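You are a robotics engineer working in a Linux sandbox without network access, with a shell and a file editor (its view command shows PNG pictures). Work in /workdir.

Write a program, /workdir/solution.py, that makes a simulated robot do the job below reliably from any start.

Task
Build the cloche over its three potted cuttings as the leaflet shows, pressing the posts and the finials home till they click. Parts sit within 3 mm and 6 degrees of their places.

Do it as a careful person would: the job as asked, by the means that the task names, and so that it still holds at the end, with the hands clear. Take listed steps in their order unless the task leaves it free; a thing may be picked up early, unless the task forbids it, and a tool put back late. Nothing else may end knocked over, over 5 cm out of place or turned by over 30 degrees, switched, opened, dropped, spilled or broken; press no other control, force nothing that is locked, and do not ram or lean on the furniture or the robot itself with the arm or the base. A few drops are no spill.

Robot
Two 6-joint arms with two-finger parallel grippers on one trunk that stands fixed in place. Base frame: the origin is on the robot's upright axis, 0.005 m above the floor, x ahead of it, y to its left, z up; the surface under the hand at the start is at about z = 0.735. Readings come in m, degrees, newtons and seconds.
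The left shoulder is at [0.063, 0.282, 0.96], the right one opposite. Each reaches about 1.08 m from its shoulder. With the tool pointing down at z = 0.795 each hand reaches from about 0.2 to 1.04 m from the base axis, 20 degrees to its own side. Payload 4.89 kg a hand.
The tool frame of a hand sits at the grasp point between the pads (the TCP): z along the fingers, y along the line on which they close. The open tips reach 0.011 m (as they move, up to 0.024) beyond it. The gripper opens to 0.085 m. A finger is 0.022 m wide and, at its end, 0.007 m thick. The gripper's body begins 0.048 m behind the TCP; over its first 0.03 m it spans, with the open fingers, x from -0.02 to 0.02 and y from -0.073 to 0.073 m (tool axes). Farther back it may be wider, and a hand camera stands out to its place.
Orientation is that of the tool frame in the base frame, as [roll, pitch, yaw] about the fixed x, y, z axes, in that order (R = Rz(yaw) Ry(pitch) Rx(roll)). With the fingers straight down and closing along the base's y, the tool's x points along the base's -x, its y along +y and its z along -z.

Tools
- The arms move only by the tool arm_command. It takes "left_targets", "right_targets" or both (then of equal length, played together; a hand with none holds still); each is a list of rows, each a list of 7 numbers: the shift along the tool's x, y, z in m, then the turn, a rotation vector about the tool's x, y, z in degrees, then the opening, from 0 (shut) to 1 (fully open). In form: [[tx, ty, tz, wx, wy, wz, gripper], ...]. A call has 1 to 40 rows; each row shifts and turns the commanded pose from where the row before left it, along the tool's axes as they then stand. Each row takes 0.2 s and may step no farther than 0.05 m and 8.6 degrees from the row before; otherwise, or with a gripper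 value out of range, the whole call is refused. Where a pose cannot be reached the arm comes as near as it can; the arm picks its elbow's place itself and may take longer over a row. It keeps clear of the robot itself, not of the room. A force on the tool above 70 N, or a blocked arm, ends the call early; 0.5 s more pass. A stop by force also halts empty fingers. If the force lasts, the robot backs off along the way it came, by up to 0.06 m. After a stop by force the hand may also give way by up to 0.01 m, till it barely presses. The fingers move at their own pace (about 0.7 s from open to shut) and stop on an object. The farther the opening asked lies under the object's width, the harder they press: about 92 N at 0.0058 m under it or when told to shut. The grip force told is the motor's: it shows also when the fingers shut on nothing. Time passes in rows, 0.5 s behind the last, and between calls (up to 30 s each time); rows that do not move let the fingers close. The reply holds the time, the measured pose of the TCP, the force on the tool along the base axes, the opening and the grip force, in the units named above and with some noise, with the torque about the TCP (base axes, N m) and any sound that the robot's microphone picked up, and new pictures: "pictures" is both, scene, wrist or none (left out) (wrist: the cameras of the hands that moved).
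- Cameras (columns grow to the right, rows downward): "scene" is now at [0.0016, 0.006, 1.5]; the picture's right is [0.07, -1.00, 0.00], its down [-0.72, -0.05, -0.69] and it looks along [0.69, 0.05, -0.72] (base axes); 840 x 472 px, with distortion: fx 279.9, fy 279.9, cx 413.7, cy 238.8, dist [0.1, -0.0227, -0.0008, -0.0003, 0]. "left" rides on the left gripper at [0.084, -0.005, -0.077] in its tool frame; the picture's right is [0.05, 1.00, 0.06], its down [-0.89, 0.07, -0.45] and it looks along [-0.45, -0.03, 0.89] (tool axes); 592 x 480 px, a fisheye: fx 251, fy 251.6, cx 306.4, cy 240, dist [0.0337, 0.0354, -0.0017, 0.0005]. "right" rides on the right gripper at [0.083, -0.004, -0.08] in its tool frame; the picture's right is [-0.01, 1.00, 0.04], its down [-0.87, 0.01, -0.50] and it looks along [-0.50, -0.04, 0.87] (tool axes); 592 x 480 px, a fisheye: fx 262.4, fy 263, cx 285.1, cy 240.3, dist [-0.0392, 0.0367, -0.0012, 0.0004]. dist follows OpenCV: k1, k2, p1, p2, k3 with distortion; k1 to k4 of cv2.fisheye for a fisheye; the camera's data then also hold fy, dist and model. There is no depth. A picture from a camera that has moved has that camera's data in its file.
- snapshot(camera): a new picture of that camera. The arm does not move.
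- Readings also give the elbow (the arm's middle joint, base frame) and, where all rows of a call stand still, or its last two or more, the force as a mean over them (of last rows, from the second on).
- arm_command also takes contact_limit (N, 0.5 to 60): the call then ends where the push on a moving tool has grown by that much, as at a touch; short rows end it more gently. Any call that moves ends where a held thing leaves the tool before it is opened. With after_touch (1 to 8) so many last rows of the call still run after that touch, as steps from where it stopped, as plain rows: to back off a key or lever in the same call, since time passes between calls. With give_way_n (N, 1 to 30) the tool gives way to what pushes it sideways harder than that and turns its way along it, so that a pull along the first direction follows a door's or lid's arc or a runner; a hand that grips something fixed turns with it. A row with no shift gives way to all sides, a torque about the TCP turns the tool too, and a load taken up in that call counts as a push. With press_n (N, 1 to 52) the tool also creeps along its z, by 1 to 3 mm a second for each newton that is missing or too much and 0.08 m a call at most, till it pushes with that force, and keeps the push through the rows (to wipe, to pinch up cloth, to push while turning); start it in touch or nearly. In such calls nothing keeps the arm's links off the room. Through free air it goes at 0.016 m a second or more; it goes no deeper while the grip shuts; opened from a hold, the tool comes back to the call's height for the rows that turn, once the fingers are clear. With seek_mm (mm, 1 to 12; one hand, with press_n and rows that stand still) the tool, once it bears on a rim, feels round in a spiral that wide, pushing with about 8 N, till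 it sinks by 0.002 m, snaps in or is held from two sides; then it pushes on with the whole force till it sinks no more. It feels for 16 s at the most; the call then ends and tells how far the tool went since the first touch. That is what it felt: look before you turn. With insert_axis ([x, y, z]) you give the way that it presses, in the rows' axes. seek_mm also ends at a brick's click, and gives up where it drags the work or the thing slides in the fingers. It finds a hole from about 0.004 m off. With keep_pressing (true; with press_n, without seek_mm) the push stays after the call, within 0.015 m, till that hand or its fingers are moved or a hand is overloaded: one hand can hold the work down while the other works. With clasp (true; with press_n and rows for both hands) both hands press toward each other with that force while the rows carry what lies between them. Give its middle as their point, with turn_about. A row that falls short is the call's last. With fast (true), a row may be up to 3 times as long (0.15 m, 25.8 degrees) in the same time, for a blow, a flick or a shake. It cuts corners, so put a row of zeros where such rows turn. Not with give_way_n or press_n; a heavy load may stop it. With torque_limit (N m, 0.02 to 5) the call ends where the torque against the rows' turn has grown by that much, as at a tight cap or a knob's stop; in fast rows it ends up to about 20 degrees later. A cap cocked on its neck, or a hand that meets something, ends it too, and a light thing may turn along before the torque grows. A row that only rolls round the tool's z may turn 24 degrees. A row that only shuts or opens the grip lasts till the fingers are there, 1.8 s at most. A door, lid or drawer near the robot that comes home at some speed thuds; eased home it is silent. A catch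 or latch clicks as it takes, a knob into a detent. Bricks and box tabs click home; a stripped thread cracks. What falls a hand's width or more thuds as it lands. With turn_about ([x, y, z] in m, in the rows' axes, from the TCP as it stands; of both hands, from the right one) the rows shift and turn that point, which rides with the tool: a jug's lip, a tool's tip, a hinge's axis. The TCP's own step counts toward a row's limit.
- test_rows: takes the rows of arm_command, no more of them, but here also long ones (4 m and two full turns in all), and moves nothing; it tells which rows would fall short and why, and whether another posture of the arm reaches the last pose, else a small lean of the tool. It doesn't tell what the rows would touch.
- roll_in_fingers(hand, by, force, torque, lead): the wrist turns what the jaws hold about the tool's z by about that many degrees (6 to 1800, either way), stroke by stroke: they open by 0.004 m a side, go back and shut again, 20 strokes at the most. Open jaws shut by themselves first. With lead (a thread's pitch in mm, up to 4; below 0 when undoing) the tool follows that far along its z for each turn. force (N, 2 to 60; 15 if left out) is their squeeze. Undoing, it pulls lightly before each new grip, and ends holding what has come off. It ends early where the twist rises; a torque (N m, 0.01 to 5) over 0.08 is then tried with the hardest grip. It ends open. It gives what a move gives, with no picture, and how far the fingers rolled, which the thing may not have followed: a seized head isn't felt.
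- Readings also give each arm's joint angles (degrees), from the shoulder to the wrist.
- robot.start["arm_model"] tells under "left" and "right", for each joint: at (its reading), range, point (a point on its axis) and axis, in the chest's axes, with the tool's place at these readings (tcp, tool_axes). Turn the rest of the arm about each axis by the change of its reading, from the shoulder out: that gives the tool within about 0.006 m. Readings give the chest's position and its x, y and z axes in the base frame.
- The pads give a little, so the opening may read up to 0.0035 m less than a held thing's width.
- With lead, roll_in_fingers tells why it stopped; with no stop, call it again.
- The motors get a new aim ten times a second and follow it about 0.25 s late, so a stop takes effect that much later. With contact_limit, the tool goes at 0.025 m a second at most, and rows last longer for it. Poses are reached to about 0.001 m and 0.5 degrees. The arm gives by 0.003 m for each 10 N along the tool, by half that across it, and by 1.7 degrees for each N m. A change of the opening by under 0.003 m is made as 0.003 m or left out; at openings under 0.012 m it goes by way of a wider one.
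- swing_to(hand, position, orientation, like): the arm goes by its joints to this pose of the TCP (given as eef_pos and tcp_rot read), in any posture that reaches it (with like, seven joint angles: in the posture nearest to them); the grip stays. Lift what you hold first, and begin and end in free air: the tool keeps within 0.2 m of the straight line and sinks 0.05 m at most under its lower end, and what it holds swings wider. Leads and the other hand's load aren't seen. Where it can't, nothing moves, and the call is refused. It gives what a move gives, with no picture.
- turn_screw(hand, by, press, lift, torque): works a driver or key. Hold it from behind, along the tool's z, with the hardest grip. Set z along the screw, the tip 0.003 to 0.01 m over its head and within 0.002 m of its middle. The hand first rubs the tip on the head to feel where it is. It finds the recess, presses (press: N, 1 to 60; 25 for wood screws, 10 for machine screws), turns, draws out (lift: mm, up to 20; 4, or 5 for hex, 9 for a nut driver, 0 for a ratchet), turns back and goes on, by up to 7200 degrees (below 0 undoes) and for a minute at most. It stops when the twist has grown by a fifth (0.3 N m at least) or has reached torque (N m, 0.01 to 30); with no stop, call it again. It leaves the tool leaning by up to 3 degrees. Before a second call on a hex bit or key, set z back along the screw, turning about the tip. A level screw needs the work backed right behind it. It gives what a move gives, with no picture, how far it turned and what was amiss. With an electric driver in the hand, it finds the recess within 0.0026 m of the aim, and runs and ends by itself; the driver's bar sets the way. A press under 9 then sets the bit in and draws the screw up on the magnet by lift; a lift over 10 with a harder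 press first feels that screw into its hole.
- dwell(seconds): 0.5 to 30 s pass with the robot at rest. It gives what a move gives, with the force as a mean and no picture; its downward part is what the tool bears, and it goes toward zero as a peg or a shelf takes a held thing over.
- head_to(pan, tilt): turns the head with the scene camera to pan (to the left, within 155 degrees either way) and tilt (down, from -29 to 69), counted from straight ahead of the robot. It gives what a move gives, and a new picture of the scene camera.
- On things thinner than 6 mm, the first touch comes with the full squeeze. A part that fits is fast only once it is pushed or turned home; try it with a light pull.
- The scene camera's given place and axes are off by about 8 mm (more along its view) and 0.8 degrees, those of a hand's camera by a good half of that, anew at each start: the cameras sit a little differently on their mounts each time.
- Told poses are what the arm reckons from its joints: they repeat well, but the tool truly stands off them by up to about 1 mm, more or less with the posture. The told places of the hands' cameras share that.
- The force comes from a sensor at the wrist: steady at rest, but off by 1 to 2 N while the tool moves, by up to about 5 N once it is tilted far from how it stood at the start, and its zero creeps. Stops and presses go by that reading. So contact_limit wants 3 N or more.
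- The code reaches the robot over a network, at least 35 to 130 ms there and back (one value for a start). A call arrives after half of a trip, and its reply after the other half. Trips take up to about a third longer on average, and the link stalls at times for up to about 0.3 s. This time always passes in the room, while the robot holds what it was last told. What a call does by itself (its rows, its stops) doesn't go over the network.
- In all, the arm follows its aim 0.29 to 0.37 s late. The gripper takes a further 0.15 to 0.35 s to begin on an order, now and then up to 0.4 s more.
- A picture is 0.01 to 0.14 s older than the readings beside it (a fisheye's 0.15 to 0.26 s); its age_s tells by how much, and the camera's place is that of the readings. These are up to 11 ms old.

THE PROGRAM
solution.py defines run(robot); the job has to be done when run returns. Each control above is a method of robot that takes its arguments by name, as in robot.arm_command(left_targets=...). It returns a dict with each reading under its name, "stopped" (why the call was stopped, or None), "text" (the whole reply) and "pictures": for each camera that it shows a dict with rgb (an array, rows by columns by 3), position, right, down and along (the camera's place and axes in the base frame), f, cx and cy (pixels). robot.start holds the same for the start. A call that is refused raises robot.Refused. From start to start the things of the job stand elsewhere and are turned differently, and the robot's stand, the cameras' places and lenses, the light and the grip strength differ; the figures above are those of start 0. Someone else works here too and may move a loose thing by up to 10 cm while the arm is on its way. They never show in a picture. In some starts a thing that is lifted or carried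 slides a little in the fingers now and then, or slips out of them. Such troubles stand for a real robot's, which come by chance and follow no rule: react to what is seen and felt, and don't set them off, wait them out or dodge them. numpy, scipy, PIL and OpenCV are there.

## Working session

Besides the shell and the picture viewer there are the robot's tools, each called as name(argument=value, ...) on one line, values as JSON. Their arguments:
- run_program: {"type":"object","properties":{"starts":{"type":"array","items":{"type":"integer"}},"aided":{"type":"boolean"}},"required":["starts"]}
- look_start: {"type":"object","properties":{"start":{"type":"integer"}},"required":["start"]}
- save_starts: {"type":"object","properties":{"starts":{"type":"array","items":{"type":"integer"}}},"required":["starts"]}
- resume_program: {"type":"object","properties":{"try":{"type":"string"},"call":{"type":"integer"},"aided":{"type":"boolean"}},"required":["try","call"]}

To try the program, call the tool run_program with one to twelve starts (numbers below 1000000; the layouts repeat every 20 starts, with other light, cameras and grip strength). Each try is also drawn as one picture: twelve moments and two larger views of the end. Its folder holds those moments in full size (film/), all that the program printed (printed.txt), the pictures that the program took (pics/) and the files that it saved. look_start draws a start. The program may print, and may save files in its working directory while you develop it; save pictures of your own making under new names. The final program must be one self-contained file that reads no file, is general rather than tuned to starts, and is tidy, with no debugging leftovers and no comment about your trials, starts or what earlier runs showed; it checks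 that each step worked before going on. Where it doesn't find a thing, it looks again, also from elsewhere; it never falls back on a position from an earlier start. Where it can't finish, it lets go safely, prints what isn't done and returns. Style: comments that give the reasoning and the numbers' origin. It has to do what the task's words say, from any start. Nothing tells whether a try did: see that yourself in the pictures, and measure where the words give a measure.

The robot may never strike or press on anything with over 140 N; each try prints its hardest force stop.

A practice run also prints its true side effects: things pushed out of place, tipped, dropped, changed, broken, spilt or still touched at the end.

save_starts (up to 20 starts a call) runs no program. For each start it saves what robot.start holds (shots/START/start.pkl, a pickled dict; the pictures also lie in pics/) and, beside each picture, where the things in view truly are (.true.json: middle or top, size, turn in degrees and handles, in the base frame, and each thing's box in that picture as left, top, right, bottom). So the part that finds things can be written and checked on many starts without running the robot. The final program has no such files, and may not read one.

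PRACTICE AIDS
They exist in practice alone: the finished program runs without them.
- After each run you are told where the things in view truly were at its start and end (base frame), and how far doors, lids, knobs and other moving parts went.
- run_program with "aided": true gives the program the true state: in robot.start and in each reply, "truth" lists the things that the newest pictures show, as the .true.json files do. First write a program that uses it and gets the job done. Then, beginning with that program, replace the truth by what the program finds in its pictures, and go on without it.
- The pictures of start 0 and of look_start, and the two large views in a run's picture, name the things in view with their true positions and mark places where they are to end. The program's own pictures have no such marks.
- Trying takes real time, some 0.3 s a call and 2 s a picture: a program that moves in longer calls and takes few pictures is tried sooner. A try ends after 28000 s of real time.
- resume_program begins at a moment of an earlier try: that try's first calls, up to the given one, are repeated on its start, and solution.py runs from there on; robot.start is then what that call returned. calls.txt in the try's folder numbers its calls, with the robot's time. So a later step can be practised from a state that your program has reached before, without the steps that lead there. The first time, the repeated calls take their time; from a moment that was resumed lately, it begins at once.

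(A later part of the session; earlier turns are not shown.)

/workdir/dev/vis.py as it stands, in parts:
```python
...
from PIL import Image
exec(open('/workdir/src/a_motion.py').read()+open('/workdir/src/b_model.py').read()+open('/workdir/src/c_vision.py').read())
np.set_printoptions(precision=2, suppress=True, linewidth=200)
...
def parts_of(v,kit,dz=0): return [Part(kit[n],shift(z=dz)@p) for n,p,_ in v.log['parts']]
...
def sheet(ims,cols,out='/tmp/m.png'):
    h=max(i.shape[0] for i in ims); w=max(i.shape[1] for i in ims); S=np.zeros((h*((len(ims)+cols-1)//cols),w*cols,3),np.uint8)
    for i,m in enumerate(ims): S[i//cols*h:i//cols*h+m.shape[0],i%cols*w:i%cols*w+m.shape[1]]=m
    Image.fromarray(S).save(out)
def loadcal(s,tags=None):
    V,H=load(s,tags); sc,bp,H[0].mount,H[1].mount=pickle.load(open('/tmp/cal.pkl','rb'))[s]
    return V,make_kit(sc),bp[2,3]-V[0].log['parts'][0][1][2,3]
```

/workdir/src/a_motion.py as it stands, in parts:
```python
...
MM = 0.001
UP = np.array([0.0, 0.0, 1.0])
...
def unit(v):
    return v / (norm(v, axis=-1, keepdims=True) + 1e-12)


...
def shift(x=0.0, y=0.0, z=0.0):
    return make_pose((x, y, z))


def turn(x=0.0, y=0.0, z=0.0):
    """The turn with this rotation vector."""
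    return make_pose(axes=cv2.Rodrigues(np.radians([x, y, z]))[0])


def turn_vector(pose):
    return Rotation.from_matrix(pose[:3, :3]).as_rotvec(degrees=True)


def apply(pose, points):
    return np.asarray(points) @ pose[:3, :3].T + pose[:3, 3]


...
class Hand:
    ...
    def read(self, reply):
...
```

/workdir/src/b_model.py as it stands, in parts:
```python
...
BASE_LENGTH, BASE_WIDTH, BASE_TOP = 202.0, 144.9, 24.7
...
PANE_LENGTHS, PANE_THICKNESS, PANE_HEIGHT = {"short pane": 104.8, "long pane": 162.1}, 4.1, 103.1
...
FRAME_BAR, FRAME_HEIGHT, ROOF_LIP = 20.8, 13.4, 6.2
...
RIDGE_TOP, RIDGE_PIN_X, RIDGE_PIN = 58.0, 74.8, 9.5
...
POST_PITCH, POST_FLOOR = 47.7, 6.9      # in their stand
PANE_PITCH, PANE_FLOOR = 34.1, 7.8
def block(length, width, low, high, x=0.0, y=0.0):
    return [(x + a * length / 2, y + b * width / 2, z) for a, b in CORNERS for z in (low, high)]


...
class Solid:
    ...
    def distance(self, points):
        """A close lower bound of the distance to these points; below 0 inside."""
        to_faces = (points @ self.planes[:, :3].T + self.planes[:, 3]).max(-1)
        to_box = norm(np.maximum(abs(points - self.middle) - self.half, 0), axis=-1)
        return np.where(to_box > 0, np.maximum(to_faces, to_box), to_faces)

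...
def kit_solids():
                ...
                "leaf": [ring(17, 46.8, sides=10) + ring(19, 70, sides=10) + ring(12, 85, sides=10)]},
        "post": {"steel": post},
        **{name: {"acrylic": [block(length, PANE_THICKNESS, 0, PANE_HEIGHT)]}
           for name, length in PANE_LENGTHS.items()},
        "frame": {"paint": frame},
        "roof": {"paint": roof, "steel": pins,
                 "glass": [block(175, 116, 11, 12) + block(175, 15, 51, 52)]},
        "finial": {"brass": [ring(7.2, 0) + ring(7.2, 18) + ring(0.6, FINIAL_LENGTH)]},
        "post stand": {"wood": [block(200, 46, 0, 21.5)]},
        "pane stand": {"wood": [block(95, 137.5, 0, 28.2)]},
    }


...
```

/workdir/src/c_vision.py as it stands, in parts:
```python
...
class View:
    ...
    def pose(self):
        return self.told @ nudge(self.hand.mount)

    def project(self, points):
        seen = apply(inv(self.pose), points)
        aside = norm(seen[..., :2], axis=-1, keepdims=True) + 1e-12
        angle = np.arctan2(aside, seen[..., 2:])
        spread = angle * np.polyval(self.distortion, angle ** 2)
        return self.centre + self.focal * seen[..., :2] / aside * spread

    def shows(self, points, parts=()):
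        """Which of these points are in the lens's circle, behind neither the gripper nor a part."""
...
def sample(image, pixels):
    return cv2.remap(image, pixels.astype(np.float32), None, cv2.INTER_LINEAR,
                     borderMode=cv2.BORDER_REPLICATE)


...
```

```bash
cd /workdir && cat > src/c_find.py <<'EOF'


# ---------------------------------------------------------------------------
# Finding the parts on the table, roughly
# ---------------------------------------------------------------------------

CELL = 2.5 * MM
PLAN_X, PLAN_Y = np.arange(0.25, 1.15, CELL), np.arange(-0.75, 0.75, CELL)


def plan_points(height, every=1):
    x, y = np.meshgrid(PLAN_X[::every], PLAN_Y[::every])
    return np.dstack([x, y, np.full_like(x, height)])


def ramp(value, low, high):
    return np.clip((value - low) / (high - low), 0, 1)


def signs(view, table):
    """For each kind of surface, how much each pixel looks like it, from 0 to 1.

    Colours are taken as logarithms against the table's, which cancels the light's and the
    camera's cast. So measured, red over green is -0.25 for the paint and the panes' edges,
    0.15 for brass and 0.6 for clay and leaves; blue over green is -0.65 for brass.
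    """
    logs = np.log(cv2.GaussianBlur(view.rgb, (0, 0), 0.7) + 4)
    middle = plan_points(table, 8)[15:-15, 12:-14].reshape(-1, 3)
    middle = middle[view.shows(middle)]
    if len(middle):
        logs -= np.median(sample(logs, view.project(middle)[None])[0], 0)
    red, light, blue = logs[..., 0] - logs[..., 1], logs[..., 1], logs[..., 2] - logs[..., 1]
    disc = cv2.getStructuringElement(cv2.MORPH_ELLIPSE, (9, 9))
    return {
        "paint": ramp(red, -0.08, -0.18) * ramp(light, -0.05, -0.2),
        "leaf": ramp(red, 0.25, 0.45) * ramp(blue, -0.7, -0.4),
        "brass": ramp(blue, -0.25, -0.5) * ramp(red, -0.08, 0) * ramp(red, 0.5, 0.35),
        "acrylic": ramp(cv2.morphologyEx(red, cv2.MORPH_BLACKHAT, disc), 0.02, 0.1)
        * ramp(light, -0.4, -0.2),
        # A post mirrors what is round it; only its grooves are always dark.
        "groove": ramp(cv2.morphologyEx(light, cv2.MORPH_GRADIENT, disc), 0.15, 0.6)
        * ramp(abs(red), 0.3, 0.15),
    }


class Plan:
    """The table as seen from straight above, put together from several views."""

    def __init__(self, views, table, scale):
        self.views, self.table, self.size = views, table, scale * MM
        self.signs = [signs(view, table) for view in views]

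    def layer(self, surface, height):
        """The signs of a surface at a height in mm: the views agree only on what is that high."""
        points = plan_points(self.table + height * self.size, 4)
        cells = np.dstack(np.meshgrid(np.arange(len(PLAN_X)), np.arange(len(PLAN_Y)))) / 4
        total, weights = 0.0, 0.02
        for view, found in zip(self.views, self.signs):
            away = norm(points - view.pose[:3, 3], axis=2)
            weight = view.shows(points.reshape(-1, 3)).reshape(away.shape) / (1 + (away / 0.35) ** 6)
            weight = sample(weight.astype(np.float32), cells)
            pixels = sample(view.project(points).astype(np.float32), cells)
            total, weights = total + weight * sample(found[surface], pixels), weights + weight
        return total / weights

    def stencil(self, shapes, yaw):
        """A filter that adds up the means over some (weight, outline in mm) shapes."""
        half = int(max(abs(np.array(shape)[:, :2]).sum(1).max() for _, shape in shapes)
                   * self.size / CELL) + 1
        stencil = np.zeros((2 * half + 1,) * 2, np.float32)
        for weight, shape in shapes:
            corners = apply(turn(z=yaw), shape)[:, :2] * self.size / CELL + half
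            fine = np.zeros((4 * len(stencil),) * 2, np.float32)
            cv2.fillConvexPoly(fine, cv2.convexHull(np.rint(4 * corners + 1.5).astype(np.int32)), 1)
            stencil += weight * 16 / fine.sum() * cv2.resize(fine, stencil.shape,
                                                             interpolation=cv2.INTER_AREA)
        return stencil

    def matches(self, layers, yaws=(0,), count=3, apart=0.03):
        """The (score, pose) of the best places for some (layer, shapes) pairs."""
        scores, angles = np.full(layers[0][0].shape, -np.inf), np.zeros(layers[0][0].shape)
        for yaw in yaws:
            score = sum(cv2.filter2D(layer, -1, self.stencil(shapes, yaw)) for layer, shapes in layers)
            angles[score > scores], scores = yaw, np.maximum(score, scores)
        points, found = plan_points(self.table), []
        for _ in range(count):
            cell = np.unravel_index(scores.argmax(), scores.shape)
            found.append((scores[cell], shift(*points[cell]) @ turn(z=angles[cell])))
            scores[norm(points - points[cell], axis=2) < apart] = -np.inf
        return found

    def candidates(self, name):
        """The likeliest places of a part or of a filled stand, the best first."""
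        def patch(length, width, x=0.0, y=0.0):
            return block(length, width, 0, 0, x, y)

        def contrast(length, width, margin, weight=1.0):
            """The mean over a rectangle less the mean over a margin round it."""
            inner, outer = length * width, (length + 2 * margin) * (width + 2 * margin)
            weight *= outer / (outer - inner)
            return [(weight, patch(length, width)),
                    (-weight, patch(length + 2 * margin, width + 2 * margin))]

        yaws = range(0, 180, 4)
        if name == "base":
            shapes = contrast(BASE_LENGTH, BASE_WIDTH, 20)
            return self.matches([(self.layer("paint", BASE_TOP), shapes)], yaws)
        if name == "frame":
            shapes = [(1.86, patch(192, 135)), (-1.1, patch(151, 94)), (-0.76, patch(232, 175))]
            shapes = contrast(151, 94, 21, -0.8) + contrast(192, 135, 20, 0.4)
            return self.matches([(self.layer("paint", FRAME_HEIGHT), shapes)], yaws)
        if name == "roof":
            return self.matches([(self.layer("paint", RIDGE_TOP), contrast(178, 17, 25)),
                                 (self.layer("paint", 12), contrast(178, 122, 25, 0.5))], yaws)
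        if name == "pot":
            return self.matches([(self.layer("leaf", z), contrast(32, 32, 8, 0.5)) for z in (40, 60)],
                                count=5, apart=0.035)
        if name == "finial":
            return self.matches([(self.layer("brass", 9), contrast(22, 12, 10))], range(0, 180, 15),
                                count=6, apart=0.02)
        if name == "post stand":
            layer = np.min([self.layer("groove", z) for z in (45, 70, 95, 120)], 0)
            shapes = [(w / 4, patch(s, s, (i - 1.5) * POST_PITCH)) for i in range(4)
                      for w, s in ((1, 16), (-1, 48))]
            return self.matches([(layer, shapes)], yaws)
        layer = self.layer("acrylic", PANE_FLOOR + PANE_HEIGHT)
        shapes = [(w / 4, patch(length + more, 4 + more, 0, (i - 1.5) * PANE_PITCH))
                  for i, length in enumerate(np.repeat(list(PANE_LENGTHS.values()), 2))
                  for w, more in ((1, 0), (-1, 24))]
        return self.matches([(layer, shapes)], range(0, 360, 3))
EOF
cd dev; sed -i "s#open('/workdir/src/c_vision.py').read())#open('/workdir/src/c_vision.py').read()+open('/workdir/src/c_find.py').read())#" vis.py
cat > t_map.py <<'EOF'
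from vis import *
ims=[]
for s in map(int,sys.argv[1:]):
    V,kit,dz=loadcal(s,('survey','cal')); P=parts_of(V[0],kit,dz); t0=time.time(); pl=Plan(V,P[0].pose[2,3],kit['post'].width/.019)
    A=np.dstack([pl.layer('leaf',50),pl.layer('paint',20),pl.layer('brass',9)]); B=np.dstack([np.min([pl.layer("groove", z) for z in (45, 70, 95, 120)], 0),pl.layer('paint',58)*.6,pl.layer('acrylic',111)])
    print(time.time()-t0)
    ims+=[cv2.resize((M.transpose(1,0,2)[::-1,::-1]*255).astype(np.uint8),None,fx=1.3,fy=1.3) for M in(A,B)]
sheet(ims,2)
EOF
python t_map.py 1 7 11
```

```text
2.3369522094726562
2.3130786418914795
2.20829701423645
```

View /tmp/m.png

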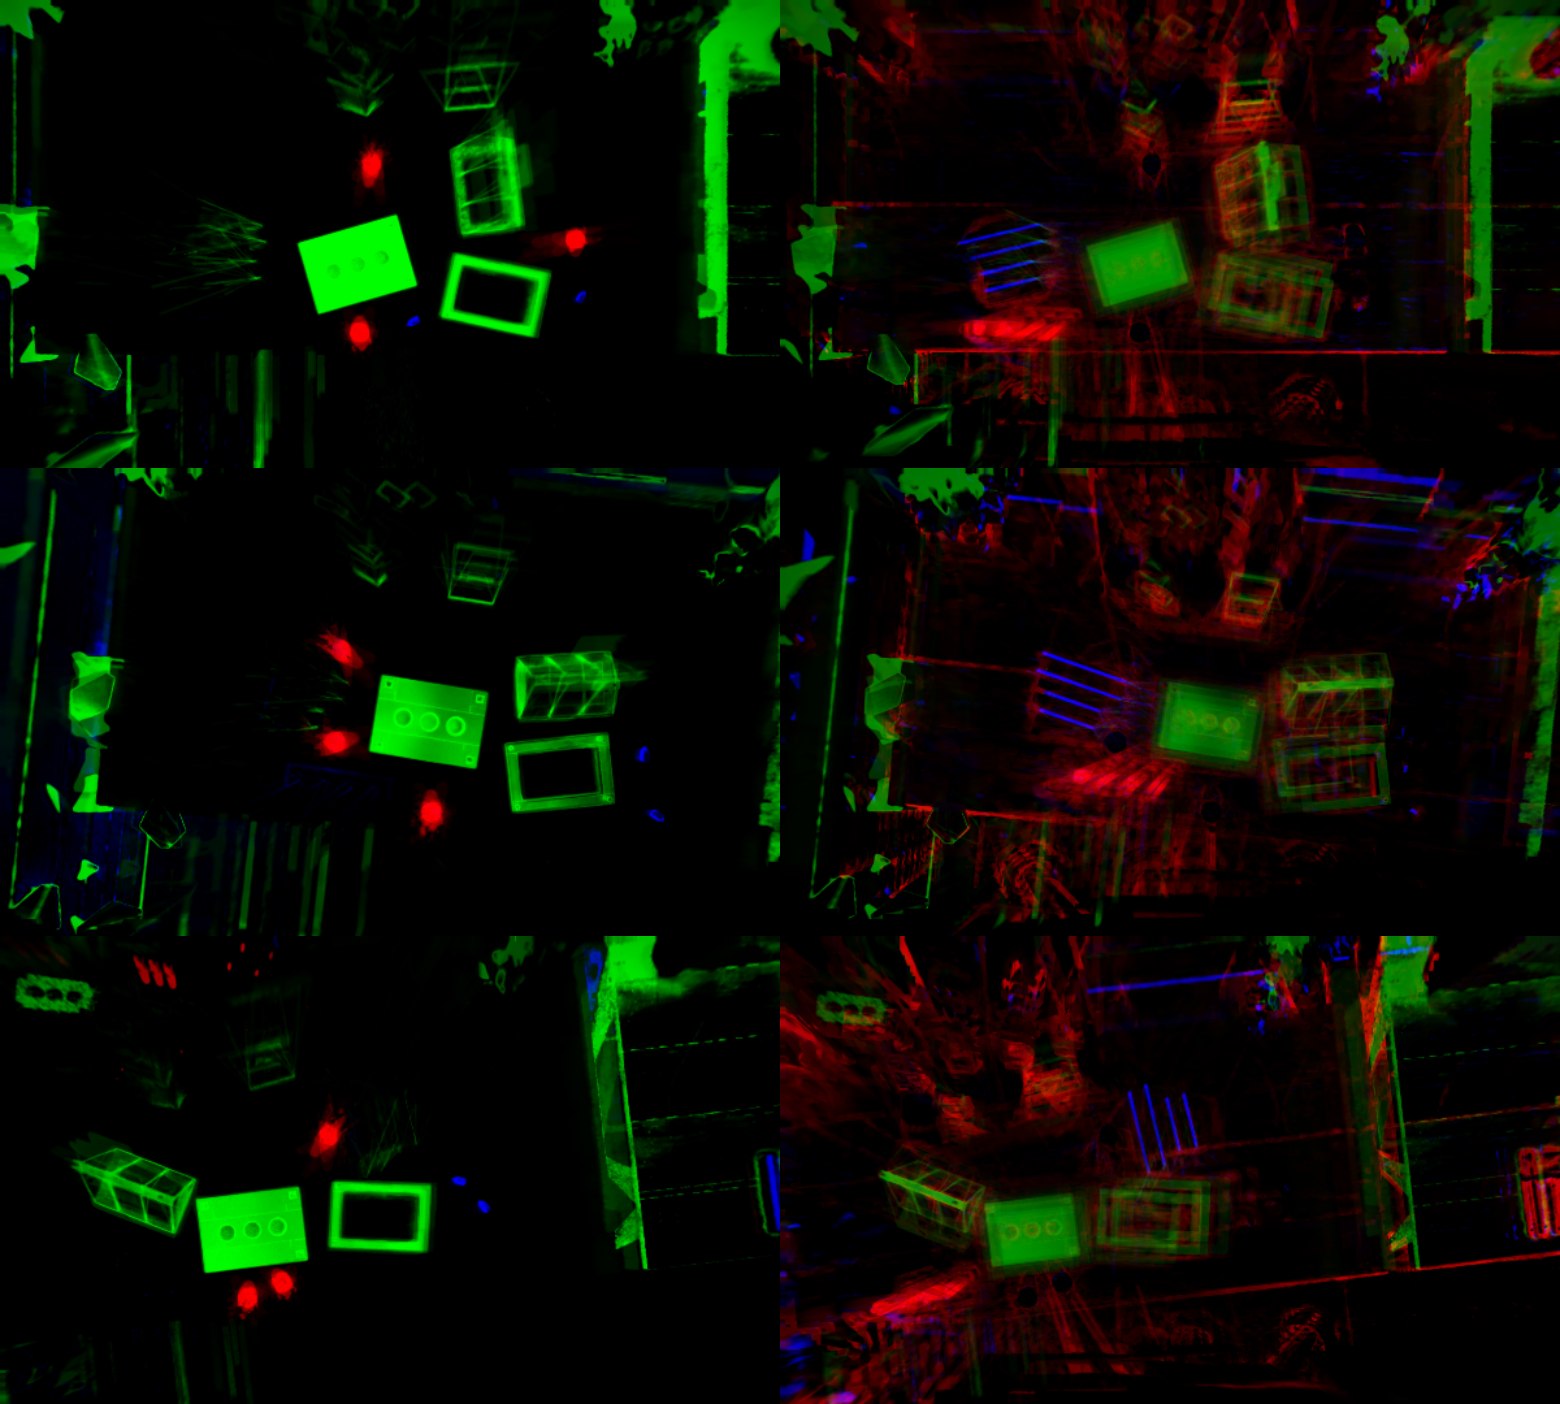

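```bash
cd /workdir && python - <<'EOF'
s=open('src/c_find.py').read()
s=s.replace('''    return {
        "paint"''','''    # Upright edges all run towards the pixel that lies straight below the camera.
    rows, columns = np.indices(light.shape)
    outward = unit(np.dstack([columns, rows]) - view.project(view.pose[:3, 3] - UP))
    across, down = cv2.Scharr(light, -1, 1, 0) / 32, cv2.Scharr(light, -1, 0, 1) / 32
    upright = (abs(across * outward[..., 1] - down * outward[..., 0])
               - 2 * abs(across * outward[..., 0] + down * outward[..., 1])).astype(np.float32)
    return {
        "paint"''')
s=s.replace('''ramp(cv2.morphologyEx(light, cv2.MORPH_GRADIENT, disc), 0.15, 0.6)
        * ramp(abs(red), 0.3, 0.15),''','''ramp(cv2.dilate(upright, None), 0.02, 0.1) * ramp(abs(red - 0.05), 0.25, 0.15),''')
s=s.replace('np.min([self.layer("groove", z) for z in (45, 70, 95, 120)], 0)','np.sort([self.layer("groove", z) for z in (40, 60, 80, 100)], 0)[:2].mean(0)')
open('src/c_find.py','w').write(s)
EOF
cd dev; cat > t_map.py <<'EOF'
from vis import *
ims=[]
for s in range(12):
    V,kit,dz=loadcal(s,('survey',)); P=parts_of(V[0],kit,dz); t0=time.time(); pl=Plan(V,P[0].pose[2,3],kit['post'].width/.019)
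    B=np.dstack([np.sort([pl.layer("groove", z) for z in (40,60,80,100)], 0)[:2].mean(0),pl.layer('paint',58)*.6,pl.layer('acrylic',111)])
    ims+=[(B.transpose(1,0,2)[::-1,::-1]*255).astype(np.uint8)[20:,30:-40]]
    print(s,end=' ')
    for n in ('base','frame','roof','pot','finial','post stand','pane stand'):
        C=pl.candidates(n); k=sum(p.name==n for p in P); o=[]
        for sc,T in C[:k+1]:
            p=min((p for p in P if p.name==n),key=lambda p:distance(p.pose,T)); c=apply(p.pose,[0,0,.012]); d=norm((c-T[:3,3])[:2])*1e3
            o.append('%.2f/%s'%(sc,'x' if d>40 else '%d'%d+('' if k>1 else ',%d'%((turn_vector(T@inv(p.pose))[2]+90)%180-90))))
        print(n[:3],*o,end=' | ')
    print('%.1fs'%(time.time()-t0))
sheet(ims,3)
EOF
python t_map.py
```

```text
0 bas 0.88/1,-2 0.59/30,-2 | fra 0.83/1,0 0.35/32,0 | roo 0.80/4,0 0.63/25,0 | pot 0.53/1 0.49/3 0.49/1 0.02/x | fin 0.74/1 0.69/0 0.06/x | pos 0.40/0,-1 0.30/x | pan 0.68/2,-1 0.56/28,-1 | 5.7s
1 bas 0.91/1,2 0.62/29,-2 | fra 0.82/1,-2 0.35/31,1 | roo 0.80/1,1 0.66/x | pot 0.65/1 0.58/0 0.53/2 0.05/x | fin 0.66/5 0.54/5 0.22/x | pos 0.26/4,1 0.20/x | pan 0.49/1,1 0.41/31,1 | 5.4s
2 bas 0.82/0,1 0.55/30,1 | fra 0.74/1,1 0.30/31,1 | roo 0.77/1,-1 0.69/x | pot 0.60/2 0.55/2 0.54/2 0.02/33 | fin 0.53/1 0.51/1 0.05/19 | pos 0.30/4,0 0.23/x | pan 0.64/3,0 0.53/27,0 | 5.6s
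3 bas 0.66/2,-1 0.48/31,-1 | fra 0.88/0,0 0.37/32,0 | roo 0.78/x 0.76/1,-2 | pot 0.64/0 0.63/0 0.56/0 0.05/35 | fin 0.80/2 0.76/0 0.14/x | pos 0.33/1,-1 0.24/x | pan 0.67/2,1 0.57/29,1 | 5.3s
4 bas 0.33/x 0.30/5,-2 | fra 0.64/0,1 0.36/x | roo 0.83/3,0 0.68/29,0 | pot 0.61/1 0.56/2 0.54/2 0.01/x | fin 0.71/4 0.57/7 0.07/12 | pos 0.33/1,0 0.25/x | pan 0.59/2,0 0.48/28,0 | 5.4s
5 bas 0.92/1,0 0.62/31,0 | fra 0.87/1,0 0.37/30,0 | roo 0.84/0,0 0.77/x | pot 0.62/2 0.57/1 0.48/1 0.01/x | fin 0.52/0 0.42/3 0.20/x | pos 0.25/4,-1 0.18/x | pan 0.60/3,0 0.52/27,0 | 5.4s
6 bas 0.92/0,-1 0.63/30,-1 | fra 0.82/1,1 0.35/30,-2 | roo 0.83/0,1 0.72/x | pot 0.63/1 0.62/1 0.55/2 0.03/x | fin 0.74/0 0.65/2 0.24/x | pos 0.26/2,3 0.20/x | pan 0.68/1,0 0.53/32,0 | 5.3s
7 bas 0.90/1,-1 0.63/28,-1 | fra 0.76/0,0 0.33/x | roo 0.86/1,-1 0.68/31,-1 | pot 0.61/1 0.49/1 0.48/1 0.03/x | fin 0.59/2 0.46/x 0.39/5 | pos 0.29/1,-2 0.21/x | pan 0.63/3,0 0.52/28,0 | 5.5s
8 bas 0.68/1,-1 0.46/31,-1 | fra 0.78/1,0 0.32/34,0 | roo 0.70/x 0.65/x | pot 0.59/1 0.58/2 0.53/0 0.05/x | fin 0.81/0 0.75/1 0.08/x | pos 0.35/2,0 0.27/x | pan 0.66/0,1 0.55/31,1 | 5.7s
9 bas 0.76/1,0 0.52/30,0 | fra 0.30/3,-2 0.22/x | roo 0.83/2,-2 0.64/29,-2 | pot 0.61/1 0.61/2 0.58/1 0.00/x | fin 0.62/2 0.62/3 0.21/x | pos 0.32/1,2 0.26/x | pan 0.60/1,0 0.49/31,0 | 5.4s
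10 bas 0.63/2,2 0.45/32,-1 | fra 0.31/3,1 0.25/x | roo 0.78/3,-1 0.67/x | pot 0.56/1 0.53/2 0.52/1 0.00/x | fin 0.76/1 0.74/1 0.10/x | pos 0.32/1,-2 0.26/x | pan 0.70/3,0 0.57/36,0 | 5.7s
11 bas 0.84/1,-1 0.60/31,-1 | fra 0.85/1,1 0.35/33,1 | roo 0.81/0,-1 0.64/31,-1 | pot 0.55/2 0.54/0 0.52/1 0.15/x | fin 0.78/1 0.74/2 0.53/x | pos 0.23/4,0 0.19/x | pan 0.62/0,1 0.50/30,1 | 5.6s
```

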